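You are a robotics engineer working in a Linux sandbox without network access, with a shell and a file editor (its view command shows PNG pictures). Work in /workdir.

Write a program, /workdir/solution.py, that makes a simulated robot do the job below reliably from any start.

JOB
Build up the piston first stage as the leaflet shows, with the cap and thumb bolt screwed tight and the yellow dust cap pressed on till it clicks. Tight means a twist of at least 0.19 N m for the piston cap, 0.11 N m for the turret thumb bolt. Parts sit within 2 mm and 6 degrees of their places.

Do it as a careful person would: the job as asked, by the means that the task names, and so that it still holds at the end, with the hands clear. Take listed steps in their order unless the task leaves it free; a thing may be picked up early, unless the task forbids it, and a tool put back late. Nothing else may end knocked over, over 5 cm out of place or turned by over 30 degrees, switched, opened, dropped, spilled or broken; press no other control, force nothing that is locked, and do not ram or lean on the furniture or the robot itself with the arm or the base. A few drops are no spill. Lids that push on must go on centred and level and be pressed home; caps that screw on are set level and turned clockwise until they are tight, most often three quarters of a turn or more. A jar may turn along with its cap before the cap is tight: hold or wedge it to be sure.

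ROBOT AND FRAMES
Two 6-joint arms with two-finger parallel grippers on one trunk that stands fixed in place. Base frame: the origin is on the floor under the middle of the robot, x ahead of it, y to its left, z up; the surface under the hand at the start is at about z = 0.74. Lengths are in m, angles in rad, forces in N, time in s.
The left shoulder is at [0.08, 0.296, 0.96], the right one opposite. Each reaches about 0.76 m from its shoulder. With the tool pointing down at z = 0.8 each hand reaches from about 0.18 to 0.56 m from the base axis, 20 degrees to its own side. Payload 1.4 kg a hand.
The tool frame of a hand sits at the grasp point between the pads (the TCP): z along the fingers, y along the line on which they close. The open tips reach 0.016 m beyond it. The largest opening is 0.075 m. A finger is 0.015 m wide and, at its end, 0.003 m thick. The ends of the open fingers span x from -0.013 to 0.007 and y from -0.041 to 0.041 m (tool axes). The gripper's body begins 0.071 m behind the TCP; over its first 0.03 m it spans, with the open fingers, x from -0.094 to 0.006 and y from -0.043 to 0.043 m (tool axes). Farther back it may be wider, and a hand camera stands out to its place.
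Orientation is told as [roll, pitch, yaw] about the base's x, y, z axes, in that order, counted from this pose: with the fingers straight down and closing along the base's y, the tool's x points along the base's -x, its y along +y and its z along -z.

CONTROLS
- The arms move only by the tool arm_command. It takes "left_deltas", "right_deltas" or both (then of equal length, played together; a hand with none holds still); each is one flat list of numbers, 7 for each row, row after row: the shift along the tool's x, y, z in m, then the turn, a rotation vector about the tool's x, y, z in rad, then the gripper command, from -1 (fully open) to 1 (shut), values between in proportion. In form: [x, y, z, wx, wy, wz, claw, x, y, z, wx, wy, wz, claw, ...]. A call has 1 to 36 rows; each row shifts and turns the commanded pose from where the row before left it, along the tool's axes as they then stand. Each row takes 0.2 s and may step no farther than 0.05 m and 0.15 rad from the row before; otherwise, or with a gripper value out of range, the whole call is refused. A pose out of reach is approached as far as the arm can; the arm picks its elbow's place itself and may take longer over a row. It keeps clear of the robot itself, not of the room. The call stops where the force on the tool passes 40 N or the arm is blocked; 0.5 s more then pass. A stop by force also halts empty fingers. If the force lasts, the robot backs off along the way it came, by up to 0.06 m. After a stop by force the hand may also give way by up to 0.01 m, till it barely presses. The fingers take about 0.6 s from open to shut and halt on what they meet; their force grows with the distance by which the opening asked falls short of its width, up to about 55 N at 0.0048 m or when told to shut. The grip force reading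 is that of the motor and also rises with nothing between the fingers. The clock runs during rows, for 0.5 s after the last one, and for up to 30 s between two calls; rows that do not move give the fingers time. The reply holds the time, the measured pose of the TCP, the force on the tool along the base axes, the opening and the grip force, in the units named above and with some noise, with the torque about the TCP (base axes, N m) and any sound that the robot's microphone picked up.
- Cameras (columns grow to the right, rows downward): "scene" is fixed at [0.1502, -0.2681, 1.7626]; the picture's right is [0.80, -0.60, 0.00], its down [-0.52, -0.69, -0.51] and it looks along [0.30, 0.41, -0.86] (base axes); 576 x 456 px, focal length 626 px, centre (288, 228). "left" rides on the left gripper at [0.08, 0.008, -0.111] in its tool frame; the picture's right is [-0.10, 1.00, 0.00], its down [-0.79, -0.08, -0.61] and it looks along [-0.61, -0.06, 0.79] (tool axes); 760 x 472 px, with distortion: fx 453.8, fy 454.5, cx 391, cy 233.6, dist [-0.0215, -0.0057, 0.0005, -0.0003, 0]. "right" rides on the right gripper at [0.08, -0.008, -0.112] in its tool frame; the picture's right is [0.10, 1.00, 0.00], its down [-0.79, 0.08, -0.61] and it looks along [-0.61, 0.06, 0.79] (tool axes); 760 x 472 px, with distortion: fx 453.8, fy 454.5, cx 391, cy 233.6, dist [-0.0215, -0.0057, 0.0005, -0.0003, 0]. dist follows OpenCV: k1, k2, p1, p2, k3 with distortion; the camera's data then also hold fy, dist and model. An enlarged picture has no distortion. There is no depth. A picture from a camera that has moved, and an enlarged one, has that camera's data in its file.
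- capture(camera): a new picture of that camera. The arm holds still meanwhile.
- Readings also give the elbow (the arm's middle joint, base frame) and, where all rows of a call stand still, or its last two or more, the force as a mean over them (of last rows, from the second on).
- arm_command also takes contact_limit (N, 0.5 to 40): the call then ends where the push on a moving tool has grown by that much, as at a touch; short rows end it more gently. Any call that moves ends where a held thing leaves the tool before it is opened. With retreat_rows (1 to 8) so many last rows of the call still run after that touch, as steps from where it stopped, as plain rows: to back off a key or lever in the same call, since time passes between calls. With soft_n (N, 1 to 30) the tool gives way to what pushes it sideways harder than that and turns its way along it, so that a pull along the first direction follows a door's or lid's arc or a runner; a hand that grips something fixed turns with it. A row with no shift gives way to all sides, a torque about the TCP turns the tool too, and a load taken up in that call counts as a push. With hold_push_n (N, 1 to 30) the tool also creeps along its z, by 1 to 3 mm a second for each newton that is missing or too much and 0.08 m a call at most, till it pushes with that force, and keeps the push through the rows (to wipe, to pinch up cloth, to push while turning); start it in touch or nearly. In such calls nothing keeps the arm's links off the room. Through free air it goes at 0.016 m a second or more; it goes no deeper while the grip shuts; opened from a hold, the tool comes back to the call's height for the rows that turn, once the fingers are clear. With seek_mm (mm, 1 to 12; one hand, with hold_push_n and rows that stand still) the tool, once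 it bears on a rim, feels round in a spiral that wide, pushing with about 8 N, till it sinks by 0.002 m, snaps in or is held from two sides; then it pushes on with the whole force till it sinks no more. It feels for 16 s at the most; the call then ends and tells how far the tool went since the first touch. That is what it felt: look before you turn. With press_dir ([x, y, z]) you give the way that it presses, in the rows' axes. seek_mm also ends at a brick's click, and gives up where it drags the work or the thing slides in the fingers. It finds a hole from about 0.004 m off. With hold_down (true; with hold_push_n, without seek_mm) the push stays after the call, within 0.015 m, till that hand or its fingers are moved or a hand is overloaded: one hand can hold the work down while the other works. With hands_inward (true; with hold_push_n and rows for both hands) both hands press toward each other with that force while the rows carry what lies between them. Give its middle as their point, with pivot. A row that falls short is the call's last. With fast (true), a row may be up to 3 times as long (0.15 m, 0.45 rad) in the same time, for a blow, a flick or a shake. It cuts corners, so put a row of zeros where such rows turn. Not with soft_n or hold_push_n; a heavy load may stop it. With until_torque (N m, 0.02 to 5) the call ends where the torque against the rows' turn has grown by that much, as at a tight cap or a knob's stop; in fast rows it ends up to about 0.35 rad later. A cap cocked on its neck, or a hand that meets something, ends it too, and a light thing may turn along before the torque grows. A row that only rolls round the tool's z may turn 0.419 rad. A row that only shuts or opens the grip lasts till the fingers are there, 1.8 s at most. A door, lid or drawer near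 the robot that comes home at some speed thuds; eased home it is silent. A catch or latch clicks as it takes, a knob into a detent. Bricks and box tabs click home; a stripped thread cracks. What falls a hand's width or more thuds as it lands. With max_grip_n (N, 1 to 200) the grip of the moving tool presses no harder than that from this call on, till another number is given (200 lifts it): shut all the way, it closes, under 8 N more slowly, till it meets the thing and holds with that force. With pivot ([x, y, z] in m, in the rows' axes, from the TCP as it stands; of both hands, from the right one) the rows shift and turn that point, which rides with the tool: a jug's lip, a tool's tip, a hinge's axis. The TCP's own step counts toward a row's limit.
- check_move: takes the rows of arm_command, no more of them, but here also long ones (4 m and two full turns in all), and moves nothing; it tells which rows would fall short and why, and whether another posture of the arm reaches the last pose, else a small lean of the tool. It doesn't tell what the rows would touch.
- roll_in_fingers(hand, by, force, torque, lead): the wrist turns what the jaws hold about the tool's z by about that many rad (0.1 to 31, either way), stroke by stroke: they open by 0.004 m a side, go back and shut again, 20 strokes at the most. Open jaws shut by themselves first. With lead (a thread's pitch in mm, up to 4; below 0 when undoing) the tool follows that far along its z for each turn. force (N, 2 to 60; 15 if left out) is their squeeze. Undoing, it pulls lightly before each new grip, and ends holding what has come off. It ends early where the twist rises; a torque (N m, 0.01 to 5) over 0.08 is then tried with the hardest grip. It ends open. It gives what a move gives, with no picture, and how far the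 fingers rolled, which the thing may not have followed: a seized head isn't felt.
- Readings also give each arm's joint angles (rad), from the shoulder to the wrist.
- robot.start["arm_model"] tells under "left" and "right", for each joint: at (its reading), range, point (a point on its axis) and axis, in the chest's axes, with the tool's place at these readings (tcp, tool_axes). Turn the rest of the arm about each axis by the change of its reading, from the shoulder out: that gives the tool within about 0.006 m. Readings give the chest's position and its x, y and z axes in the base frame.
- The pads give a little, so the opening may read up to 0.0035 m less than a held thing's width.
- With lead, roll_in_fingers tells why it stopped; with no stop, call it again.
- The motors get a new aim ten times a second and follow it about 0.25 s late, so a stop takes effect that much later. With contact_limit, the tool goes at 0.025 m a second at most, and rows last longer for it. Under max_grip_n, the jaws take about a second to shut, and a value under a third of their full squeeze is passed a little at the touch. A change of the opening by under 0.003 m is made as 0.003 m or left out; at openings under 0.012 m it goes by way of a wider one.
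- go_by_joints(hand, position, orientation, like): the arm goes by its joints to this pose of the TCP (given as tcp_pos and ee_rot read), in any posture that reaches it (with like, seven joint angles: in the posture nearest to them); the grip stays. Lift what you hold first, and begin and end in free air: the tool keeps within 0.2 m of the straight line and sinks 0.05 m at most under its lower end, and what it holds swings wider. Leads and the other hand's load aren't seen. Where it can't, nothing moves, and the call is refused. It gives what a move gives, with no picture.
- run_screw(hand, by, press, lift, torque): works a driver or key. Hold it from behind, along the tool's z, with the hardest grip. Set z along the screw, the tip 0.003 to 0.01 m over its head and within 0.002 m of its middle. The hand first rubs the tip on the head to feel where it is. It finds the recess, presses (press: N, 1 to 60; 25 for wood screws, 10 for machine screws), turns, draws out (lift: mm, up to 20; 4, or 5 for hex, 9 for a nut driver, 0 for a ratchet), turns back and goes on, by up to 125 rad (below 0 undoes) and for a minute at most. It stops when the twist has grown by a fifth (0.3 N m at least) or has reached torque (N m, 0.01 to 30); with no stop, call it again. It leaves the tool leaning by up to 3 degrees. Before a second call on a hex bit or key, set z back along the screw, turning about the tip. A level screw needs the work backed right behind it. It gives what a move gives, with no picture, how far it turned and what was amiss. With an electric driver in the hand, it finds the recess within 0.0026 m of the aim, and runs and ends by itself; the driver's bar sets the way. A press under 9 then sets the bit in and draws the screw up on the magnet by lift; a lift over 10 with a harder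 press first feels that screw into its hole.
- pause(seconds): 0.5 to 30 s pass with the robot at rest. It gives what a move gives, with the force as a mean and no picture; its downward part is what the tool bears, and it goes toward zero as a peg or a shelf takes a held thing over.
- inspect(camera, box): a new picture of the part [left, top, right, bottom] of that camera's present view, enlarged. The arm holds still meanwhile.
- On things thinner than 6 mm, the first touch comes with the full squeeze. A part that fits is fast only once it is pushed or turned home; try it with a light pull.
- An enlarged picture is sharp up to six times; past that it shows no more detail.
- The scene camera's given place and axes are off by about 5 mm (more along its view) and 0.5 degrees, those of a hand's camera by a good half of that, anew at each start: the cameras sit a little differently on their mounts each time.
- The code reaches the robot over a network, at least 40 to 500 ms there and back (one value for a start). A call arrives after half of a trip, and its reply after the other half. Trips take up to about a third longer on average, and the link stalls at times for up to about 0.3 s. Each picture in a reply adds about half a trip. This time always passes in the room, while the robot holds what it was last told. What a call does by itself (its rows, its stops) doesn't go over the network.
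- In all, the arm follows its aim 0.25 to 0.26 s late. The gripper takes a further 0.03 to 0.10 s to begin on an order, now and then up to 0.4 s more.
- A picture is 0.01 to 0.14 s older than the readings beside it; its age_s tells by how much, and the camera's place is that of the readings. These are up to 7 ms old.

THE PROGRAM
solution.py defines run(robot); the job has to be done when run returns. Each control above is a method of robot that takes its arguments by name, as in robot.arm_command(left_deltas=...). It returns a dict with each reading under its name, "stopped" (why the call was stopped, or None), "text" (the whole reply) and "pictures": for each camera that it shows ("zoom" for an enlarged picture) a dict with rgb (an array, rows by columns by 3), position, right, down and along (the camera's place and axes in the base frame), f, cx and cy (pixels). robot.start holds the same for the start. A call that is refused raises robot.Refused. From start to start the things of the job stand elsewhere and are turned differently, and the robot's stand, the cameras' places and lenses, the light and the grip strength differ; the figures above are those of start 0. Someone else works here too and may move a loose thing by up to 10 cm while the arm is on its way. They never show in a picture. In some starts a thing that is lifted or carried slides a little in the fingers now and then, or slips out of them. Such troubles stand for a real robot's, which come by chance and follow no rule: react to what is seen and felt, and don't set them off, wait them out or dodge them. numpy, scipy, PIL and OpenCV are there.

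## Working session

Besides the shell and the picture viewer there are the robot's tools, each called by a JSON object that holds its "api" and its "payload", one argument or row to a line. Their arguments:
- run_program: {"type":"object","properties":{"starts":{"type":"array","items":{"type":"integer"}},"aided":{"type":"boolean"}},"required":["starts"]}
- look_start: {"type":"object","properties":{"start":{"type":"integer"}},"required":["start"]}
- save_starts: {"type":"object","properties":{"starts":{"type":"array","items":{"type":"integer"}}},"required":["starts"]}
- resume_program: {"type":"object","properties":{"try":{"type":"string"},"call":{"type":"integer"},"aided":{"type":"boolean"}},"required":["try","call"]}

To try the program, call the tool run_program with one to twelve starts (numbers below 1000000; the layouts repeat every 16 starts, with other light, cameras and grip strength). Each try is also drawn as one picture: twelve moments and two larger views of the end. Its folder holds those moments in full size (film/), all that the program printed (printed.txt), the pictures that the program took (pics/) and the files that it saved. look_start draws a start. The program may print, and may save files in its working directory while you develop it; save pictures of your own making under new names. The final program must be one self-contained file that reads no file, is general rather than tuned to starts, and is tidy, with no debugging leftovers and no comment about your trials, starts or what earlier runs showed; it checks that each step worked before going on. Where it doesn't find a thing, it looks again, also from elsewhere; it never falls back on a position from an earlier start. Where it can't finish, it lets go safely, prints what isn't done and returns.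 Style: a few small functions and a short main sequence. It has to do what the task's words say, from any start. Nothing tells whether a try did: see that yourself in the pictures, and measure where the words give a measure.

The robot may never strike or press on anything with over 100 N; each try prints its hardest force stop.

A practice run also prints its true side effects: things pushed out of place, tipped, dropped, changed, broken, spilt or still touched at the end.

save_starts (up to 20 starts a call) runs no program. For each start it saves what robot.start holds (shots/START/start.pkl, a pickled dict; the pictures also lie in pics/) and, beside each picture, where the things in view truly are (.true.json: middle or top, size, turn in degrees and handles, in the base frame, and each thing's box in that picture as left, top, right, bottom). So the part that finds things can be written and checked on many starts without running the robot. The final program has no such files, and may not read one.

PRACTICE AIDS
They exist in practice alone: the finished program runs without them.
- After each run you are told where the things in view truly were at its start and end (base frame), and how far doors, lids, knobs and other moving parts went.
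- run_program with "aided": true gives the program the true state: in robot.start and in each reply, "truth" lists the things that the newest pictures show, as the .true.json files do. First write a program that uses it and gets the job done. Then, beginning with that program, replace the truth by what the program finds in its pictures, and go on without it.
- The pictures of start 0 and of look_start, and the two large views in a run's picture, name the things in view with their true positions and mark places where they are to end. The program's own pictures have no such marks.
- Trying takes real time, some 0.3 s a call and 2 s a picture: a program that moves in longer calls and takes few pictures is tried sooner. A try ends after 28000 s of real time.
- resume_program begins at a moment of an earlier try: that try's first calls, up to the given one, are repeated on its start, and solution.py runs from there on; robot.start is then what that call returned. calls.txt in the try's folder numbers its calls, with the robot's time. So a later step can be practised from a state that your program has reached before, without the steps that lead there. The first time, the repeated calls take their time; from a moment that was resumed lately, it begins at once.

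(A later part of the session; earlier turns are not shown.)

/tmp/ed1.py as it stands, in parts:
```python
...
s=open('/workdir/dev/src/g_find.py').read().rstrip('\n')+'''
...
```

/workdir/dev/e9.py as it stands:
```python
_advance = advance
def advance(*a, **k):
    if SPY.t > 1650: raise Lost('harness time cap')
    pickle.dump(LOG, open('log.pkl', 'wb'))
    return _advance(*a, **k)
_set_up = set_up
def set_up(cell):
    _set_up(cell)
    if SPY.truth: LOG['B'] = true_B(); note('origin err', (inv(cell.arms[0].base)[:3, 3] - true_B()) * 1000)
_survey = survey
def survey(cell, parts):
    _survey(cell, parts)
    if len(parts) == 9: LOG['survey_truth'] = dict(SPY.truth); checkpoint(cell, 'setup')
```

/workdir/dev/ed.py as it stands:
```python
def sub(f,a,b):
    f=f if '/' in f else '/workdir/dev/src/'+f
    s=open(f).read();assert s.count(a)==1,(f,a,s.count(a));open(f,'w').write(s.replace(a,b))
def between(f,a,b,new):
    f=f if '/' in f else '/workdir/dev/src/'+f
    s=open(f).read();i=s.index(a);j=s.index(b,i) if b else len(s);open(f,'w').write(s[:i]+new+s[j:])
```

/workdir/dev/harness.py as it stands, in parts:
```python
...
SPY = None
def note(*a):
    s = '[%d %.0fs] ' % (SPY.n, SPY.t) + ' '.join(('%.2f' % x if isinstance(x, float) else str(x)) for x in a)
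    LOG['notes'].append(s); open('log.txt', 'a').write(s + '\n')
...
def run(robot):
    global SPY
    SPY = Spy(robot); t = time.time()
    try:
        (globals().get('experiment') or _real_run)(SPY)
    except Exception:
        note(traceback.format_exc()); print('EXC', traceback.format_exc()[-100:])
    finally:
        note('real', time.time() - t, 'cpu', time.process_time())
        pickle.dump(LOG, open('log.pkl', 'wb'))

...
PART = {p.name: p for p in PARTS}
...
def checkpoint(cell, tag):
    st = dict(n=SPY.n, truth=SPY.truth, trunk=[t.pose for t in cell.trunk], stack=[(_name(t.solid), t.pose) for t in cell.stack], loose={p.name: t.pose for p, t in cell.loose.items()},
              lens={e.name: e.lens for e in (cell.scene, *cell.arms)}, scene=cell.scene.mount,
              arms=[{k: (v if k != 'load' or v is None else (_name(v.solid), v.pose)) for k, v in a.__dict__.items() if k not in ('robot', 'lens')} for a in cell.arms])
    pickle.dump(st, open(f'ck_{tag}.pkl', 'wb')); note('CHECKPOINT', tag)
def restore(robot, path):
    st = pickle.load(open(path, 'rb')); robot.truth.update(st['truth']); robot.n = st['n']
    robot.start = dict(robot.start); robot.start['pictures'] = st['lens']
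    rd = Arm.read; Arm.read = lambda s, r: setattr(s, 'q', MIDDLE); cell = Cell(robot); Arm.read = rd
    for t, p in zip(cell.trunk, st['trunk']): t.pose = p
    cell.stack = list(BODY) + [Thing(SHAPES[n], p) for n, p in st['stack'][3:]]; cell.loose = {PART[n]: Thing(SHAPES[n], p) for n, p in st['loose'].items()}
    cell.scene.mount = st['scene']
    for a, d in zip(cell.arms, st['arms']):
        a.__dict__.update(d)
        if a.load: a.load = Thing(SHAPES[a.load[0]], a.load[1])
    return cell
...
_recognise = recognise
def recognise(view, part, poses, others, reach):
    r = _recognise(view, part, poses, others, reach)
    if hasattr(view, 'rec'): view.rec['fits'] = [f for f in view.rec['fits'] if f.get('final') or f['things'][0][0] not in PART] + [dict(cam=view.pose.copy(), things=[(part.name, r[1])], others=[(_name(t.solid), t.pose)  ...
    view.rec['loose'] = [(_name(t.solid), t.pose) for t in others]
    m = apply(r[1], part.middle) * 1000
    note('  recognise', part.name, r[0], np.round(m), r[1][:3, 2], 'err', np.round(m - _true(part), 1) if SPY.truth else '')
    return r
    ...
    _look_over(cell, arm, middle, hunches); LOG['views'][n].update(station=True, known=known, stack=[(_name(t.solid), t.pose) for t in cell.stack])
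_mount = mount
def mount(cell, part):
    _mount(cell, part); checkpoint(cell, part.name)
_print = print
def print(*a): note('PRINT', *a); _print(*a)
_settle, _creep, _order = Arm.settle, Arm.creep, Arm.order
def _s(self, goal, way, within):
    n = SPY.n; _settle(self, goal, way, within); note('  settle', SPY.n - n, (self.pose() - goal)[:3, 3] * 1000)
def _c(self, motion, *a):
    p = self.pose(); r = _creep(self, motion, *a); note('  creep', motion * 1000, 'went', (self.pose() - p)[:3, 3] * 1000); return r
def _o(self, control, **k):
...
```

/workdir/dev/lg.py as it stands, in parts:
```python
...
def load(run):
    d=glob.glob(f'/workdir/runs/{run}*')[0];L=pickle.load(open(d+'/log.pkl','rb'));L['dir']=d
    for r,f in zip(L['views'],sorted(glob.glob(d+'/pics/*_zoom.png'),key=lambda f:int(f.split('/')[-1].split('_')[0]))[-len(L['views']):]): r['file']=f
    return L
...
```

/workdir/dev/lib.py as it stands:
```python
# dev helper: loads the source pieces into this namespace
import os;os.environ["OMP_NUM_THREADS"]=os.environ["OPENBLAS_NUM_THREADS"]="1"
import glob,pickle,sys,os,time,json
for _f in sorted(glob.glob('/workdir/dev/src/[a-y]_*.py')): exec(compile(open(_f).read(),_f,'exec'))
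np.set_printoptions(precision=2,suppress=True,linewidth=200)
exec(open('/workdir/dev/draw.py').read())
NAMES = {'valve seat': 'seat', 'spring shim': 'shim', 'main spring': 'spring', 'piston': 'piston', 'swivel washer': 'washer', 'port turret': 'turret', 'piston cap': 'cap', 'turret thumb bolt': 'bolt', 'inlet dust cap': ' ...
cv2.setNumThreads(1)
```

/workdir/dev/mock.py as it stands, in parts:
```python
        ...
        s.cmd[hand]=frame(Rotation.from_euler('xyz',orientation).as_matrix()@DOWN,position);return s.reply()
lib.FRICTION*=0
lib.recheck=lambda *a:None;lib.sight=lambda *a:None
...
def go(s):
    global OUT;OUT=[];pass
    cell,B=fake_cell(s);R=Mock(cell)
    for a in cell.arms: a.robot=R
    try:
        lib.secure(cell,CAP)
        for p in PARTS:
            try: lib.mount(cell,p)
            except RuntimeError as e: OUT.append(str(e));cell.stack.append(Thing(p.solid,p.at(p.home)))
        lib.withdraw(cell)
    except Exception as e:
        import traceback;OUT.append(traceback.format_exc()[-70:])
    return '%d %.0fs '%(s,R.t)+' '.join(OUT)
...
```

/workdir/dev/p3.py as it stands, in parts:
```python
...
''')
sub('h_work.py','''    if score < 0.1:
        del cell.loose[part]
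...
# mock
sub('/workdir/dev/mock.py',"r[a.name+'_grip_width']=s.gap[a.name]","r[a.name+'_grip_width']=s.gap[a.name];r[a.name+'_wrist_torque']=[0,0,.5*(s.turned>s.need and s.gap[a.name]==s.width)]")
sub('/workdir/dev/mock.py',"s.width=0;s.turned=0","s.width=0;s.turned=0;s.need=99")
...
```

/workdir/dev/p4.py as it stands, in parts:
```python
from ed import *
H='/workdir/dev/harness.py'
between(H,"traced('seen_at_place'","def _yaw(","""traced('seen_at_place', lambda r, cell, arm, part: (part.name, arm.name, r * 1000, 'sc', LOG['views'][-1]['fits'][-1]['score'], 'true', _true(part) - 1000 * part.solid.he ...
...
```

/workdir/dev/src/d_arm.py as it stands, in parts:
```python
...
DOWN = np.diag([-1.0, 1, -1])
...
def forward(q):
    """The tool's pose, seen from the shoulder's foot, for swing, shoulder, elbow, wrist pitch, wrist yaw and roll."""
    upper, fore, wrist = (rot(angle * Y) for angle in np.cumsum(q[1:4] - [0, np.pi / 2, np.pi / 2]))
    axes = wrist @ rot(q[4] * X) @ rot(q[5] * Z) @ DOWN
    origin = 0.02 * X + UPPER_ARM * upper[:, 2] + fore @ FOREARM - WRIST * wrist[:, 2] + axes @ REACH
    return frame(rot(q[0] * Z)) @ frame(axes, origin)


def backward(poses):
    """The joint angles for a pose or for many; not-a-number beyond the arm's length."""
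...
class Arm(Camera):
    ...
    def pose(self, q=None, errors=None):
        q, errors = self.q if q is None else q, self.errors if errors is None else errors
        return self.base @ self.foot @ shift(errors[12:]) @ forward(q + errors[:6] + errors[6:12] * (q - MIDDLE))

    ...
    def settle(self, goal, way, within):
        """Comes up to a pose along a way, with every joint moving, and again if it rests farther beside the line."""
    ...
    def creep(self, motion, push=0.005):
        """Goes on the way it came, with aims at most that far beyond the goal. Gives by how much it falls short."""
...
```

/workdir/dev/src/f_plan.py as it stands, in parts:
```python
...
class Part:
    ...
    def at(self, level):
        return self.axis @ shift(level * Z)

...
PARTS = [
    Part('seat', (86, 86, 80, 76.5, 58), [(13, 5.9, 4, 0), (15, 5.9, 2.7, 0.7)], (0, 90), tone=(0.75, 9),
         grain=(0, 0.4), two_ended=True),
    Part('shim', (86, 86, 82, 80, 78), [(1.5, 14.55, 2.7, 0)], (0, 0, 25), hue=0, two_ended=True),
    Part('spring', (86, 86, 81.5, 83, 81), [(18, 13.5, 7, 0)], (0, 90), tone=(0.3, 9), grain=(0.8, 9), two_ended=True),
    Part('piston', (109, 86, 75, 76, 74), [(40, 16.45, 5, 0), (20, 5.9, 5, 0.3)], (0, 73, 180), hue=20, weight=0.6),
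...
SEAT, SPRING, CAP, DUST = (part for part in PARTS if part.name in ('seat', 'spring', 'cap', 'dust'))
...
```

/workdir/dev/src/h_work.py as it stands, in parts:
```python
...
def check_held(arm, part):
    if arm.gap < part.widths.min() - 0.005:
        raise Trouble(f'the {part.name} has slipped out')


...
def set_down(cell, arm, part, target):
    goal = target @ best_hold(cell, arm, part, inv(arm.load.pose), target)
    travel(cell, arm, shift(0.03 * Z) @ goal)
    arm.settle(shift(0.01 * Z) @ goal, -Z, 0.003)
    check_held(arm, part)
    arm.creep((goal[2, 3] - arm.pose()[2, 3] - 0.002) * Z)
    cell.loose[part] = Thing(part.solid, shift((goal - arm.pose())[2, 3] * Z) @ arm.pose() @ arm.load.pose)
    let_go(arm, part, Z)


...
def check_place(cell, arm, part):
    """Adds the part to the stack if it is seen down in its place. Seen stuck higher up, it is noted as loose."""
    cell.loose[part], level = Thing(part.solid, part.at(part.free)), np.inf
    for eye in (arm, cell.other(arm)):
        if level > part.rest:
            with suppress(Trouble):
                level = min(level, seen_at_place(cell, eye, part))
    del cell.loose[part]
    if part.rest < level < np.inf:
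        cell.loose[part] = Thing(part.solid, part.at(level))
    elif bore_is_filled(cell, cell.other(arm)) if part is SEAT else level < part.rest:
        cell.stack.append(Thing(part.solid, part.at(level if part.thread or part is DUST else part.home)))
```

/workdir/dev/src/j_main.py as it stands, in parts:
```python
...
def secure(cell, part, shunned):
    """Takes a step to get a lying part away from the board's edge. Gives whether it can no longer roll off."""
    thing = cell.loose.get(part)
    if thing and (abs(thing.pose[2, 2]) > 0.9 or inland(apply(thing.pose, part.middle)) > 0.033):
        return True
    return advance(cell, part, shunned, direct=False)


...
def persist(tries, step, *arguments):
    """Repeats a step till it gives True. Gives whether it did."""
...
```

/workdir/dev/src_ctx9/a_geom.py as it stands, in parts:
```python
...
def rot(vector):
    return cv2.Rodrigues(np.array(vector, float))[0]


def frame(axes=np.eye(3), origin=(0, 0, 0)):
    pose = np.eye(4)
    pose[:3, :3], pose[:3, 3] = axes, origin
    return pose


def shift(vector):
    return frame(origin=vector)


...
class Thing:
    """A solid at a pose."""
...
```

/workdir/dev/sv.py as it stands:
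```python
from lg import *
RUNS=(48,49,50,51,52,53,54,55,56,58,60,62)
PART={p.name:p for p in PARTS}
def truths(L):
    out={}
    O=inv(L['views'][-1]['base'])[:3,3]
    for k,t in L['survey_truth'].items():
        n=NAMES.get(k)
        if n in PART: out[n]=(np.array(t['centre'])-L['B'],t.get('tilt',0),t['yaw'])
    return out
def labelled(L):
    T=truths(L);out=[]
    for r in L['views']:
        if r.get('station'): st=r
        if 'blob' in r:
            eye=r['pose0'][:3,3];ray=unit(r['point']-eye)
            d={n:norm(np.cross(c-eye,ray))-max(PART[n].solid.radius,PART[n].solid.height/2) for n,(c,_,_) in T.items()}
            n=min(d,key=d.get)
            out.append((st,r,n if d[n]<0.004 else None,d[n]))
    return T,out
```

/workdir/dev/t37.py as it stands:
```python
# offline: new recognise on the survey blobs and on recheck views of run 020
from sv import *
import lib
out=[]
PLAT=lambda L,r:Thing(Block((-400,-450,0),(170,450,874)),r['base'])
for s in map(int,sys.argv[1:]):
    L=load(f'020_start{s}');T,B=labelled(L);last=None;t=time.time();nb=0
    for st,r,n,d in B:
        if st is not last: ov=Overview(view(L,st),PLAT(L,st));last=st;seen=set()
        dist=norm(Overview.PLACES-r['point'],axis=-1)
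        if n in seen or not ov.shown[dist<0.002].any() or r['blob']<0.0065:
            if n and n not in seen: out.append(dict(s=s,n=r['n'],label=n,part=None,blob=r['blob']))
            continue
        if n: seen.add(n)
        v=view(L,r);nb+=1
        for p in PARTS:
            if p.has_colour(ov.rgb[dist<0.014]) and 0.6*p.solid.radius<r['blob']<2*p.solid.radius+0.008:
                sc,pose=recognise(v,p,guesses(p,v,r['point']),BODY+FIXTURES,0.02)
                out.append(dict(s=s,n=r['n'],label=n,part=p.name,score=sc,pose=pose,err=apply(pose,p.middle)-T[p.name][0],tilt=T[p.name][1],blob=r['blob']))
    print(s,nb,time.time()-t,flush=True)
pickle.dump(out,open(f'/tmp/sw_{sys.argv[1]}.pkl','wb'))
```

```bash
cd /workdir/dev && python3 - <<'EOF'
from ed import *
sub('h_work.py','''    arm.settle(shift(0.01 * Z) @ goal, -Z, 0.003)
    check_held(arm, part)
    arm.creep((goal[2, 3] - arm.pose()[2, 3] - 0.002) * Z)
''','''    with suppress(Trouble):
        arm.settle(shift(0.01 * Z) @ goal, -Z, 0.003)
        arm.creep((goal[2, 3] - arm.pose()[2, 3] - 0.002) * Z)
''')
m='/workdir/dev/mock.py'
between(m,"        lib.secure(cell,CAP)","    except Exception","""        sh=lambda p:np.zeros((2,len(p.grasps)))
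        lib.persist(6,lib.secure,cell,CAP,sh(CAP))
        for p in PARTS:
            try:
                if not lib.persist(14,lib.advance,cell,p,sh(p)): OUT.append('FAILED');break
            except RuntimeError as e: OUT.append(str(e));cell.stack.append(Thing(p.solid,p.at(p.home)))
        for a in cell.arms: lib.persist(3,lib.withdraw,cell,a)
""")
sub(m,"lib.FRICTION*=0","lib.FRICTION*=0;lib.STIFFNESS=lib.STIFFNESS*1e6")
h='/workdir/dev/harness.py'
between(h,"_mount = mount","_print = print","")
sub(h,"if k not in ('robot', 'lens')}","if k not in ('robot', 'lens', 'part')}")
sub(h,"        if a.load: a.load = Thing(","        if a.load: a.part = PART[a.load[0]]; a.load = Thing(")
sub(h,"def recognise(view, part, poses, others, reach):\n    r = _recognise(view, part, poses, others, reach)","def recognise(view, part, poses, others, *more):\n    r = _recognise(view, part, poses, others, *more)")
sub(h,"    n = SPY.n; _settle(self, goal, way, within); note('  settle', SPY.n - n, (self.pose() - goal)[:3, 3] * 1000)","    n = SPY.n\n    try: _settle(self, goal, way, within)\n    finally: note('  settle', SPY.n - n, (self.pose() - goal)[:3, 3] * 1000, 'sag', np.round(self.sag * 1000))")
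sub('/workdir/dev/e9.py',"    return _advance(*a, **k)","    r = _advance(*a, **k)\n    if r: checkpoint(a[0], a[1].name)\n    return r")
EOF
cat fake.py | head -30; time python3 mock.py | cut -c1-330
```

```text
def truth_of(s):
    T={}
    for c in ('left','right','scene'):
        d=json.load(open(f'/workdir/shots/{s}/pics/000_{c}.true.json'))
        T.update({t['name']:t for t in (d if isinstance(d,list) else d['things'])})
    T.update({k:v for k,v in EXTRA.get(s,{}).items() if k not in T})
    return T
EXTRA={}
def truth_pose(part,t,B):
    yaw,tilt=t['yaw']*DEG,t.get('tilt',0)*DEG
    return frame(rot(yaw*Z)@rot(tilt*Y),np.array(t['centre'])-B)@shift(-part.middle)
class FakeRobot:
    def __init__(s,n): s.start=pickle.load(open(f'/workdir/shots/{n}/start.pkl','rb'))
BODIES=[(.53,.07)]
def fake_cell(s):
    EXTRA[s]={};EXTRA[s]=all_truths(s);cell=Cell(FakeRobot(s));T=truth_of(s)
    B=np.array(T['first stage job board']['centre'])+[.025,0,0] if 'first stage job board' in T else np.array(T['first stage body']['centre']);B[2]=.751
    cell.set_origin(B)
    for a in cell.arms: a.q=a.aim=parking(a)
    P={p.name:p for p in PARTS}
    for n,t in T.items():
        if NAMES.get(n) in P: cell.loose[P[NAMES[n]]]=Thing(P[NAMES[n]].solid,truth_pose(P[NAMES[n]],t,B))
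    return cell,B
def all_truths(s):
    T=truth_of(s)
    for d in sorted(glob.glob('/workdir/runs/0[12]*_start*')):
        if int(d.split('start')[-1])%16==s and os.path.exists(d+'/log.pkl'):
            L=pickle.load(open(d+'/log.pkl','rb'))
            for k,v in {**L.get('survey_truth',{}),**L.get('truth0',{})}.items(): T.setdefault(k,v)
            for c in L['calls'][:40]:
0 713s cap:l-90/1.7> sea:l-38/1.0 shi:l-23/0.5 spr:l-30/0.3 pis:l-30/0.2 cap:l-60/0.5 [l lean 38 stroke 105] was:l-30/0.5 tur:l-30/0.4 bol:l-38/0.4 [l lean 45 stroke 105] dus:r-52/2.1
1 726s cap:l112/1.9> sea:r-15/0.3 shi:r-7/0.4 spr:r-0/0.1 pis:r15/0.1 cap:r45/0.4 [r lean 8 stroke 165] was:r-0/0.3 tur:r-7/0.2 bol:r-15/0.1 [r lean 8 stroke 165] dus:l-52/3.6> dus:l90/1.4
2 727s sea:l-23/0.4 shi:l-23/0.4 spr:r-15/0.1 pis:l128/3.6> pis:l-75/0.6 cap:l-75/0.6 [r lean 15 stroke 165] was:r-15/0.3 tur:r-15/0.3 bol:r-23/0.2 [r lean 23 stroke 105] dus:r-52/2.8> dus:r75/0.6
3 742s cap:l52/3.1> sea:l-38/0.6 shi:l-30/0.5 spr:l-82/1.4 pis:l-30/0.3 cap:l-38/0.3 [l lean 38 stroke 90] was:l-38/0.6 tur:r-38/0.5 bol:l-38/0.4 [l lean 45 stroke 90] dus:r30/0.5
4 725s cap:l90/1.7> sea:l-23/0.4 shi:l-23/0.4 spr:r-23/0.2 pis:l-23/0.1 cap:l-60/0.5 [r lean 15 stroke 165] was:r-15/0.3 tur:l-23/0.3 bol:l-30/0.3 [r lean 23 stroke 105] dus:l-52/2.6> dus:l75/0.6
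5 716s cap:l90/1.7> sea:l-0/0.2 shi:l-0/0.3 spr:l-7/0.1 pis:l-15/0.1 cap:l45/0.4 [l lean 8 stroke 165] was:l-15/0.3 tur:l-15/0.3 bol:l-30/0.3 [l lean 23 stroke 120] dus:r-52/2.6> dus:r75/0.6
6 702s cap:l-112/1.9> sea:l-38/0.5 shi:l-30/0.5 spr:l-82/1.1 pis:l-30/0.2 cap:r60/0.5 [r lean 30 stroke 120] was:r-23/0.4 tur:r-23/0.4 bol:r-30/0.3 [r lean 45 stroke 120] dus:r30/0.5
7 687s sea:l-30/0.4 shi:r-15/0.4 spr:l-30/0.2 pis:l-30/0.2 cap:l-68/0.5 [r lean 8 stroke 165] was:r-15/0.3 tur:r-23/0.4 bol:r-15/0.2 [r lean 23 stroke 120] dus:r-52/2.8> dus:r75/0.6
8 713s cap:l-60/1.7> sea:r-23/0.4 shi:r-15/0.4 spr:l-30/0.3 pis:l-30/0.2 cap:r-15/0.1 [r lean 8 stroke 165] was:r-15/0.3 tur:r-15/0.3 bol:r-15/0.2 [r lean 23 stroke 120] dus:r-52/2.6> dus:r75/0.6
9 696s sea:l-23/0.4 shi:l-23/0.5 spr:l-30/0.3 pis:l-30/0.2 cap:l60/0.6 [l lean 38 stroke 105] was:l-30/0.5 tur:r-45/0.6 bol:l-38/0.4 [l lean 45 stroke 105] dus:r-52/2.1
10 711s cap:l-90/1.7> sea:r15/3.1 shi:r-23/0.5 spr:r-0/0.1 pis:r-7/0.1 cap:l-60/0.5 [r lean 8 stroke 165] was:r-0/0.3 tur:r7/0.3 bol:r-15/0.1 [r lean 8 stroke 165] dus:r-52/3.6> dus:r90/1.6
11 722s cap:l90/1.7> sea:l-38/0.5 shi:l-38/0.6 spr:l-38/0.6 pis:l-38/0.3 cap:l-60/0.5 [r lean 38 stroke 90] was:r-30/0.6 tur:r-38/0.5 bol:r-38/0.4 [r lean 45 stroke 90] dus:r30/0.5
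12 702s sea:r-0/0.2 shi:r-0/0.3 spr:r-0/0.1 pis:l-23/0.1 cap:l-82/0.6 [r lean 8 stroke 165] was:r-0/0.3 tur:r-7/0.5 bol:r-15/0.1 [r lean 8 stroke 165] dus:l-52/3.6> dus:l90/1.4
13 739s cap:l-90/1.7> sea:l-15/0.3 shi:l-15/0.4 spr:l-15/0.1 pis:l-15/0.1 cap:l-60/0.5 [l lean 15 stroke 135] was:l-15/0.4 tur:r30/0.4 bol:l-23/0.2 [l lean 23 stroke 105] dus:r-52/2.6> dus:r75/0.6
14 682s sea:r-0/0.2 shi:r-0/0.3 spr:r-7/0.1 pis:r-7/0.1 cap:r60/0.7 [r lean 8 stroke 165] was:r-0/0.3 tur:r-7/0.2 bol:l-30/0.3 [r lean 8 stroke 165] dus:r52/11.4> dus:l90/1.4
15 678s sea:r-23/0.4 shi:l-30/0.5 spr:r-23/0.2 pis:l-30/0.2 cap:l52/0.6 [r lean 30 stroke 120] was:r-23/0.4 tur:r-23/0.4 bol:r-30/0.3 [r lean 45 stroke 120] dus:r30/0.6
real	1m51.431s
user	3m33.483s
sys	0m0.569s
```

```bash
cd /workdir/dev && python3 t38.py > /tmp/old38.txt; mkdir -p /tmp/old && mv /tmp/sw_*.pkl /tmp/old/; (python3 t37.py 48 49 50 51 52 53 > /tmp/a.txt &  python3 t37.py 54 55 56 58 60 62 > /tmp/b.txt; wait); python3 t38.py > /tmp/new38.txt; paste -d'|' <(cut -c1-70 /tmp/old38.txt) <(cut -c1-110 /tmp/new38.txt) | column -t -s'|' | cut -c1-190
```

```text
bash: column: command not found
```

```bash
cd /workdir/dev && diff /tmp/old38.txt /tmp/new38.txt | cut -c1-170; tail -12 /tmp/new38.txt | cut -c1-200; cat /tmp/a.txt | head -3
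```

```text
1c1
< skipped [(51, 'turret', 24), (51, 'turret', 16), (51, 'bolt', 16), (51, 'shim', 9), (51, 'bolt', 6), (51, 'piston', 21), (51, 'seat', 8), (51, 'bolt', 19), (51, 'shim',
---
> skipped [(54, 'turret', 18), (54, 'bolt', 17), (54, 'bolt', 17), (54, 'turret', 15), (54, 'seat', 13), (54, 'cap', 14), (54, 'cap', 12), (54, 'cap', 37), (54, 'piston',
4c4
< seat   false      16 [0.16 0.18 0.2  0.31 0.38]
---
> seat   false       8 [0.16 0.17 0.19 0.23 0.35]
8c8
< spring false       1 [0.22 0.22 0.22 0.22 0.22]
---
> spring false       1 [0.16 0.16 0.16 0.16 0.16]
12c12
< cap    wrongpose   2 [0.17 0.18 0.22 0.25 0.26]
---
> cap    wrongpose   1 [0.26 0.26 0.26 0.26 0.26]
17c17
< turret false      14 [0.16 0.17 0.18 0.25 0.42]
---
> turret false      12 [0.16 0.17 0.19 0.23 0.27]
19c19
< bolt   false       7 [0.16 0.17 0.19 0.21 0.22]
---
> bolt   false       7 [0.16 0.17 0.21 0.22 0.22]
21c21
< dust   false       5 [0.15 0.16 0.17 0.18 0.18]
---
> dust   false       6 [0.15 0.16 0.16 0.18 0.18]
23c23
< 49 [('bolt', ('0.19', np.False_, 40))]
---
> 49 [('bolt', ('0.21', np.False_, 40))]
28c28
< 54 [('spring', 'none'), ('cap', ('0.28', np.True_, 29)), ('bolt', ('0.08', np.False_, 53))]
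---
> 54 [('spring', 'none'), ('cap', ('0.28', np.True_, 29)), ('bolt', 'none')]
31c31
< 58 [('turret', ('0.18', np.False_, 88))]
---
> 58 [('turret', ('0.02', np.False_, 108))]
48 [('seat', ('0.35', np.True_, 79))]
49 [('bolt', ('0.21', np.False_, 40))]
50 []
51 [('spring', ('0.14', np.True_, 89))]
52 [('piston', 'none'), ('dust', ('0.03', np.False_, 49))]
53 [('piston', 'none'), ('bolt', ('0.16', np.False_, 57))]
54 [('spring', 'none'), ('cap', ('0.28', np.True_, 29)), ('bolt', 'none')]
55 [('piston', 'none')]
56 [('bolt', ('0.21', np.False_, 36))]
58 [('turret', ('0.02', np.False_, 108))]
60 [('piston', 'none'), ('turret', ('0.29', np.True_, 77))]
62 []
48 32 83.1520721912384
49 38 75.22141647338867
50 30 63.93074178695679
```

```bash
cd /workdir/dev && cat > t55.py <<'EOF'
from lg import *
import re,collections
run=sys.argv[1]
W=collections.defaultdict(list);S=collections.defaultdict(list);N=collections.defaultdict(list);bore=[];reg=[];T=collections.defaultdict(list)
num=lambda s:[float(x) for x in re.findall(r'-?\d+\.?\d*|inf',s)]
for d in sorted(glob.glob(f'/workdir/runs/{run}_*')):
    part=None;cnt=collections.Counter();t0=0
    for l in open(d+'/log.txt'):
        b=l.split('] ',1)[-1].strip()
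        if b.startswith('plan'): part=b.split()[1]
        if b.startswith('watch'):
            sc=num(b.split('sc')[1].split('err')[0]);e=num(b.split('err')[1]);W[part].append((max(sc),*(e or [0,0,0])));cnt[part]+=1
        if b.startswith('seen_at_place'):
            v=b.split();S[v[1]].append((float(v[3]),float(v[5])))
        if b.startswith('bore_is'): bore.append(num(b)[0])
        if b.startswith('sight'): reg.append(float(b.split()[1]))
        if b.startswith('CHECKPOINT'): t=num(l.split(']')[0])[1];T[b.split()[1]].append(t-t0);t0=t
    for p,c in cnt.items(): N[p].append(c)
for p,w in W.items():
    w=np.array(w);s=np.array(S[p]);ok=np.isfinite(s[:,0]) if len(s) else []
    print('%-7s'%p,'watches',N[p],'sc',np.percentile(w[:,0],[0,10,50]),'|err|95',np.percentile(abs(w[:,1:]),95,axis=0),'t %.0f'%np.mean(T[p] or 0))
    if len(s): print('        seen',len(s),'inf',(~ok).sum(),'levels',np.percentile(s[ok,0],[0,50,100]) if ok.any() else '','sc',np.sort(s[ok,1])[:4],'missed sc',s[~ok,1][:8])
print('bore',bore);print('sight',np.sort(reg)[:8],'setup',T['setup'])
EOF
python3 t55.py 021; grep -h " real " ../runs/021_*/log.txt | cut -c1-80 | head -4
```

```text
seat    watches [5, 4, 4, 5, 5, 5, 8, 4, 6, 5, 4] sc [0.28 0.33 0.52] |err|95 [2.01 1.43 2.4 ] t 112
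        seen 18 inf 11 levels [69.32 69.81 72.12] sc [0.33 0.39 0.4  0.43] missed sc [0.   0.   0.   0.   0.   0.   0.29 0.16]
shim    watches [3, 4, 4, 6, 4, 5, 4, 3, 3, 5, 7] sc [0.43 0.47 0.51] |err|95 [0.5 0.6 0.5] t 48
        seen 11 inf 0 levels [76.88 77.55 78.05] sc [0.34 0.34 0.35 0.37] missed sc []
spring  watches [3, 3, 4, 4, 5, 4, 4, 7, 6, 5, 4] sc [0.35 0.41 0.45] |err|95 [0.82 2.36 1.22] t 56
        seen 15 inf 4 levels [79.42 80.61 81.11] sc [0.32 0.33 0.37 0.44] missed sc [0.21 0.29 0.3  0.25]
piston  watches [5, 12, 11, 5, 5, 4, 4, 5, 6, 5, 5] sc [0.45 0.55 0.64] |err|95 [0.8  2.16 1.1 ] t 95
        seen 12 inf 1 levels [73.63 73.87 73.98] sc [0.59 0.63 0.64 0.64] missed sc [0.69]
cap     watches [7, 6, 6, 6, 7, 5, 5, 5, 6, 6, 10] sc [0.45 0.55 0.61] |err|95 [0.9  1.1  0.76] t 283
        seen 29 inf 2 levels [68.17 72.09 72.58] sc [0.51 0.52 0.53 0.55] missed sc [0.15 0.23]
washer  watches [17, 5, 6, 5, 6, 7, 5, 5, 5, 5, 6] sc [0.4  0.51 0.57] |err|95 [0.9 0.7 0.8] t 57
        seen 11 inf 0 levels [124.53 124.71 125.  ] sc [0.34 0.37 0.39 0.39] missed sc []
turret  watches [5, 5, 5, 4, 5, 5, 4, 5, 5, 5, 4] sc [0.47 0.54 0.57] |err|95 [1.24 0.6  0.8 ] t 62
        seen 11 inf 0 levels [127.86 128.21 128.32] sc [0.44 0.5  0.52 0.53] missed sc []
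bolt    watches [4, 5, 6, 4, 5, 8, 6, 4, 5, 5, 4] sc [0.51 0.53 0.58] |err|95 [1.   0.53 0.5 ] t 306
        seen 22 inf 0 levels [137.97 141.31 144.46] sc [0.54 0.54 0.54 0.55] missed sc []
dust    watches [5, 5, 4, 5, 5, 4, 5, 4, 5, 5] sc [0.51 0.56 0.61] |err|95 [1.14 0.8  0.6 ] t 138
        seen 20 inf 0 levels [38.98 39.52 42.17] sc [0.46 0.48 0.58 0.59] missed sc []
bore [0.81, 0.9, 0.84, 0.86, 0.83, 0.85, 0.87, 0.9, 0.88, 0.85, 0.9]
sight [0.29 0.47 0.47 0.48 0.48 0.48 0.49 0.49] setup [65.0, 79.0, 80.0, 122.0, 506.0, 92.0, 69.0, 136.0, 78.0, 103.0, 82.0, 102.0, 165.0]
[710 1192s] real 5603.82 cpu 102.23
[688 1286s] real 5741.75 cpu 114.94
[668 1282s] real 6045.76 cpu 101.97
[329 634s] real 1552.88 cpu 205.93
```

```bash
cd /workdir && g() { awk "/plan $2/{p=1} /CHECKPOINT $2/{p=0} p&&/watch|creep|plan|PRINT|seen/" runs/021_start$1/log.txt | sed -E 's/ +/ /g; s/sc \[[^]]*\]//' | cut -c1-125 | head -$3; echo; }; g 64 washer 30; g 65 piston 32 | tail -24
```

```text
[359 601s] plan washer left lean -30 w 34 cost 0.50 None
[367 615s] creep [ 0.01 0.03 -14.93] went [ -1.71 1.92 -17.36]
[373 626s] watch xyz [ 3.9 -2.53 169.44] tilt [-0.11 0.14] load [ 0.04 0.04 12.8 ] -29  err [-0.1 0.5 -0.1]
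[379 635s] watch xyz [ -1.04 2.92 154.54] tilt [-0.14 0.01] load [ 0.41 0.11 12.25] -29  err [-2. 0.9 2. ]
[385 644s] watch xyz [ 2.76 -0.4 154.36] tilt [0.09 0.15] load [ 0.13 0.06 12.67] -29  err [-0.2 0.6 0.9]
[390 651s] watch xyz [ -0.64 -1.14 154.04] tilt [0.02 0.07] load [ 0.13 0.06 12.7 ] -29  err [ 0.4 -0.1 0.5]
[395 658s] watch xyz [ 0.83 0.39 153.26] tilt [-0.18 0.1 ] load [ 0.06 0.05 12.8 ] -29  err [-0.2 0.4 -0.2]
[398 662s] creep [-0. -0. -8.96] went [ 0.03 -0.17 -4.84]
[400 662s] watch xyz [ 0.97 0.22 149.07] tilt [-0.22 0.15] load [ 0.2 0.05 12.56] -30  err [-0. 0.2 0.6]
[403 664s] watch xyz [ -0.03 0.17 154.55] tilt [ 0.53 -0.05] load [ 0.1 0.03 12.74] -30  err [-0. 0.2 0. ]
[406 667s] watch xyz [ 0.64 0.65 154.32] tilt [ 0.15 -0.02] load [ 0.07 0.02 12.78] -30  err [-0.4 0.7 -0.2]
[410 672s] watch xyz [ 0.21 -0.4 154.48] tilt [0.08 0.08] load [ 0.01 0.01 12.87] -30  err [ 0.2 0.6 -0. ]
[413 676s] creep [ -0. -0. -10.18] went [ 0.22 0.14 -6.04]
[415 676s] watch xyz [ 0.32 -0.45 148.89] tilt [-0.04 0.15] load [ 0.16 -0. 12.6 ] -30  err [0.3 0.6 0.4]
[418 678s] watch xyz [ -0.21 -0.29 156.59] tilt [ 0.26 -0.08] load [ 0.03 -0.03 12.81] -30  err [-0.2 -0.3 0.1]
[421 681s] watch xyz [ -0.35 0. 153.31] tilt [-0.03 -0.02] load [ 0.09 0.01 12.73] -30  err [-0.4 0. -0.2]
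[424 686s] creep [-0. -0. -9.01] went [ 0.83 0.14 -4.83]
[426 686s] watch xyz [ 0.49 -0.35 148.96] tilt [-0.39 0.14] load [ 0.18 0.02 12.54] -30  err [-0.5 0.7 0.5]
[429 688s] watch xyz [ 0.49 -1.58 158.16] tilt [0.01 0.18] load [ 0.11 -0.01 12.73] -30  err [-0.5 0.4 0.7]
[434 694s] watch xyz [ 0.02 0.8 154.05] tilt [-0.07 0. ] load [ 0.09 -0.02 12.75] -30  err [ 0. -0.2 0.6]
[436 698s] creep [-0. -0. -9.75] went [ 0.11 -0.26 -12.97]
[438 698s] watch xyz [ -0.05 0.46 140.93] tilt [ 0.07 -0.04] load [ 0.09 -0.02 12.74] -30  err [-0.1 0.5 0.4]
[439 701s] creep [-0. -0. -9.93] went [ 0.52 -0.26 -10.67]
[441 701s] watch xyz [ 0.58 0.18 130.77] tilt [ 0.11 -0.08] load [-0.09 -0.04 13.03] -30  err [-0.4 0.2 0.3]
[444 704s] seen_at_place washer right 124.62 sc 0.41 true [ 1. 0. 124.5]

[162 273s] plan piston right lean 15 w 33 cost 0.14 None
[167 284s] PRINT trying again: the piston is not where it was
[172 293s] plan piston right lean -52 w 33 cost 0.35 None
[182 314s] creep [ -0. -0. -14.12] went [ -0.26 -0.54 -14.57]
[188 328s] watch xyz [ -1.4 -6.12 121.47] tilt [1.03 1.15] load [34.76 0.3 32.19] -53  err [ 0. 0.3 -0. ]
[196 341s] watch xyz [-1.73 1.2 85.7 ] tilt [0.32 2.84] load [35.92 0.28 34.74] -55  err [0.4 0.3 0.2]
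[203 352s] watch xyz [-0.1 -1.4 88.72] tilt [0.2 0.79] load [36.35 0.23 34.35] -56  err [-0. -0.1 0.2]
[209 362s] watch xyz [ 0.22 0.15 88. ] tilt [0.16 0.38] load [36.74 0.21 33.88] -56  err [-0.7 0.3 0.5]
[212 366s] creep [-0. -0. -8.] went [ 1.1 1.13 -3.39]
[214 366s] watch xyz [ 0.96 1.45 84.95] tilt [0.15 0.92] load [36.87 0.29 33.21] -58  err [0. 0.8 0.4]
[217 369s] watch xyz [ 4.03 0.34 95.73] tilt [-0.58 1.51] load [37.27 0.35 32.85] -59  err [-0.2 0.9 0.2]
[225 383s] watch xyz [-1.87 -2.88 86.23] tilt [0.71 0.9 ] load [37.03 0.32 32.72] -59  err [0.4 0.5 0.7]
[233 396s] watch xyz [-2.36 -1.4 86.25] tilt [0.42 0.68] load [36.86 0.32 32.56] -59  err [-0.2 -0.1 0.7]
[240 408s] watch xyz [-1.23 2.51 87.12] tilt [1. 2.69] load [35.11 1.33 34.88] -62  err [-0.8 1.6 0.6]
[248 421s] watch xyz [ 0.36 -0.72 86.58] tilt [0.05 0.41] load [35.6 1.32 34.31] -62  err [-0.6 1.4 1.1]
[250 425s] creep [-0. -0. -6.58] went [-0.34 1.39 -7.61]
[252 425s] watch xyz [-0.67 0.9 78.31] tilt [0.78 0.07] load [35.59 1.28 34.38] -62  err [-0.4 0.9 0.8]
[253 428s] creep [-0. -0. -4.31] went [ 0.17 -0.11 -3.98]
[255 428s] watch xyz [-0.48 1.22 74.76] tilt [ 0.81 -0.14] load [35.88 1.26 33.88] -62  err [-1.2 1.2 0.3]
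[258 432s] seen_at_place piston left 73.94 sc 0.71 true [ 0. 0. 73.5]
```

```bash
cd /workdir/dev && cat > t56.py <<'EOF'
from lg import *
L=load(sys.argv[1]);h=sys.argv[2];foot=shift([0.06,0.3*(1 if h=='left' else -1),0.96])
a,b=int(sys.argv[3]),int(sys.argv[4])
r0=[r for r in L['views'] if r['n']<=a and r['eye']==h][-1];cmd=forward(r0['aim']);q0=r0['q']
for c in L['calls'][r0['n']:b]:
    r=c['reply'];D=c['kw'].get(h+'_deltas')
    if not D: continue
    for row in np.reshape(D,(-1,7)): cmd=cmd@frame(rot(row[3:6]),row[:3])
    q=backward(inv(foot)@frame(Rotation.from_euler('xyz',r[h+'_ee_rot']).as_matrix()@DOWN,r[h+'_tcp_pos']))
    print(c['n'],len(D)//7,'q-q0',np.round((q-q0)*1000).astype(int),'aim-q',np.round((backward(cmd)-q)*1000).astype(int),'F',r[h+'_wrist_force'])
print(q0)
EOF
python3 t56.py 021_start65 right 188 248 | cut -c1-120; grep settle ../runs/021_start65/log.txt | awk -F'[[ ]' '$2>=188 && $2<=248'
```

```text
189 6 q-q0 [   7   61   96 -185    1  -25] aim-q [ -4  13   3 -16  -5  -3] F [0.6, -1.1, 1.4]
190 6 q-q0 [   6   69   91 -185    3  -17] aim-q [ -1   5   7 -19  -6  -9] F [0.4, 0.8, 0.8]
191 6 q-q0 [   8   62   94 -183    2  -20] aim-q [ -3   9   5 -23  -4  -6] F [-0.3, 0.2, 1.1]
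192 6 q-q0 [   8   62   99 -194    2  -21] aim-q [ -3   9   0 -14  -3  -5] F [1.1, 0.5, 0.2]
193 6 q-q0 [  12   62   98 -195    5  -24] aim-q [ -6   9   0 -12  -5  -2] F [0.3, -0.4, 0.8]
194 6 q-q0 [  11   62   96 -190    0  -19] aim-q [ -6   8   1 -17  -1  -6] F [-0.6, -0.1, 0.5]
197 6 q-q0 [ -16   61  114 -219   51  -21] aim-q [ -8   5  10 -31  -1  -9] F [0.2, 0.3, 0.1]
198 6 q-q0 [ -19   56  127 -240   55  -27] aim-q [ -6   8   0 -16  -4  -4] F [0.6, -1.1, 0.1]
199 6 q-q0 [ -22   59  120 -232   53  -22] aim-q [ -4   5   4 -22  -3  -8] F [-0.1, 0.4, 0.2]
200 6 q-q0 [ -22   55  120 -227   54  -22] aim-q [ -3   9   5 -28  -3  -9] F [0.1, 0.7, 0.5]
201 6 q-q0 [ -18   57  118 -228   51  -23] aim-q [ -6   8   7 -27   0  -7] F [0.1, -0.4, -1.4]
204 6 q-q0 [ -23   60  124 -241   64  -25] aim-q [ -3   4   9 -33  -5 -13] F [-1.2, -0.1, -0.4]
205 6 q-q0 [ -23   51  133 -254   60  -33] aim-q [ -2  11   2 -24  -2  -7] F [-0.4, 0.0, 0.4]
206 6 q-q0 [ -21   56  135 -260   64  -36] aim-q [ -4   8  -2 -17  -5  -4] F [-0.2, 0.2, 0.3]
207 6 q-q0 [ -20   59  129 -254   59  -34] aim-q [ -5   4   3 -21   0  -4] F [-2.5, -0.2, -0.3]
210 3 q-q0 [ -21   68  140 -281   60  -39] aim-q [ -4  16   7 -29  -1   1] F [-1.3, -1.1, 3.5]
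211 1 q-q0 [ -22   68  146 -294   65  -43] aim-q [ -3  27   8 -35  -6   5] F [-2.5, -2.5, 6.5]
212 1 q-q0 [ -23   71  146 -300   71  -43] aim-q [ -2  26   9 -31 -12   5] F [-2.4, -2.7, 6.1]
215 2 q-q0 [ -23   43  134 -278   63  -43] aim-q [ -2 -15 -25   6  -5   5] F [-1.4, 0.4, -2.0]
218 6 q-q0 [ -35   31  150 -353  114  -59] aim-q [ -4  29  24  -3 -24  -4] F [-1.3, 0.0, 4.8]
219 6 q-q0 [ -35   38  156 -382  115  -66] aim-q [ -4  32  25  34 -33   4] F [0.3, -0.1, 4.5]
220 6 q-q0 [ -35   66  184 -372  101  -56] aim-q [ -5   8   1  39 -26  -2] F [-1.6, 0.3, 0.4]
221 6 q-q0 [ -32   55  172 -322   79  -58] aim-q [-7 16 10 -2 -6 -1] F [0.5, -0.4, 1.6]
222 6 q-q0 [ -36   56  170 -316   86  -50] aim-q [ -4  15  11  -9 -10  -8] F [0.4, 0.1, 3.6]
223 6 q-q0 [ -36   54  172 -317   82  -52] aim-q [ -4  17   9 -12  -5  -8] F [-1.4, -0.5, 2.4]
226 6 q-q0 [ -34   53  181 -335   84  -61] aim-q [ -5  14  10 -10  -8  -6] F [-0.8, 0.2, 2.7]
227 6 q-q0 [ -36   52  178 -327   84  -57] aim-q [ -3  14  13 -23  -5 -11] F [-0.6, 0.6, 2.0]
228 6 q-q0 [ -37   53  183 -343   86  -62] aim-q [ -3  12   8 -13  -6  -8] F [-0.9, -0.8, 1.9]
229 6 q-q0 [ -34   53  180 -331   88  -60] aim-q [ -4  12  10 -25  -7 -10] F [-0.3, 0.8, 1.5]
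230 6 q-q0 [ -35   56  179 -338   87  -65] aim-q [ -4   9  11 -21  -6  -5] F [0.1, -0.5, 0.5]
231 6 q-q0 [ -36   55  182 -341   88  -59] aim-q [ -3   9   9 -20  -6 -11] F [-1.7, -0.2, 2.5]
234 6 q-q0 [ -38   58  180 -341   95  -63] aim-q [ -4   8  11 -29  -6 -10] F [0.1, 0.4, 0.8]
235 6 q-q0 [ -42   61  180 -345  100  -59] aim-q [  0   3  12 -30 -11 -15] F [0.2, -0.4, 0.4]
236 6 q-q0 [ -40   57  184 -350   94  -66] aim-q [ -2   6   8 -28  -5 -10] F [0.4, -0.8, 1.2]
237 6 q-q0 [ -36   58  181 -348   93  -61] aim-q [ -5   3  10 -31  -4 -15] F [1.8, 0.4, 0.5]
238 6 q-q0 [ -38   60  180 -351   94  -66] aim-q [ -4   1  12 -28  -4 -10] F [0.8, 0.7, 1.0]
241 6 q-q0 [ -68   56  222 -422  139  -73] aim-q [ -4   6   7 -27  -1 -12] F [1.3, 0.1, -0.6]
242 6 q-q0 [ -66   53  225 -426  142  -79] aim-q [ -6   9   2 -23  -1  -7] F [-0.5, -0.5, 0.0]
243 6 q-q0 [ -71   61  214 -418  145  -75] aim-q [ -1   2  11 -30  -4  -9] F [-1.0, 0.5, 0.2]
244 6 q-q0 [ -72   55  219 -422  145  -77] aim-q [  1   7   7 -28  -4  -7] F [0.4, 0.0, 0.2]
245 6 q-q0 [ -67   56  230 -441  144  -80] aim-q [-4  7 -4 -9 -3 -3] F [0.1, 0.3, 0.0]
246 6 q-q0 [ -67   62  224 -435  142  -75] aim-q [ -4   1   0 -12  -1  -7] F [-0.2, -0.3, 1.0]
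[0.34 0.14 2.1  0.35 0.72 0.71]
[194 341s]   settle 6 [-1.12 -0.28 -1.92]
[201 352s]   settle 5 [-0.08 -0.07  0.04]
[207 362s]   settle 4 [-0.06  0.14 -1.26]
[223 383s]   settle 6 [-2.12 -2.44 -3.37]
[231 396s]   settle 6 [-1.3  -1.14 -2.86]
[238 408s]   settle 5 [-0.29 -0.06 -1.98]
[246 421s]   settle 6 [-0.24 -0.04 -2.39]
```

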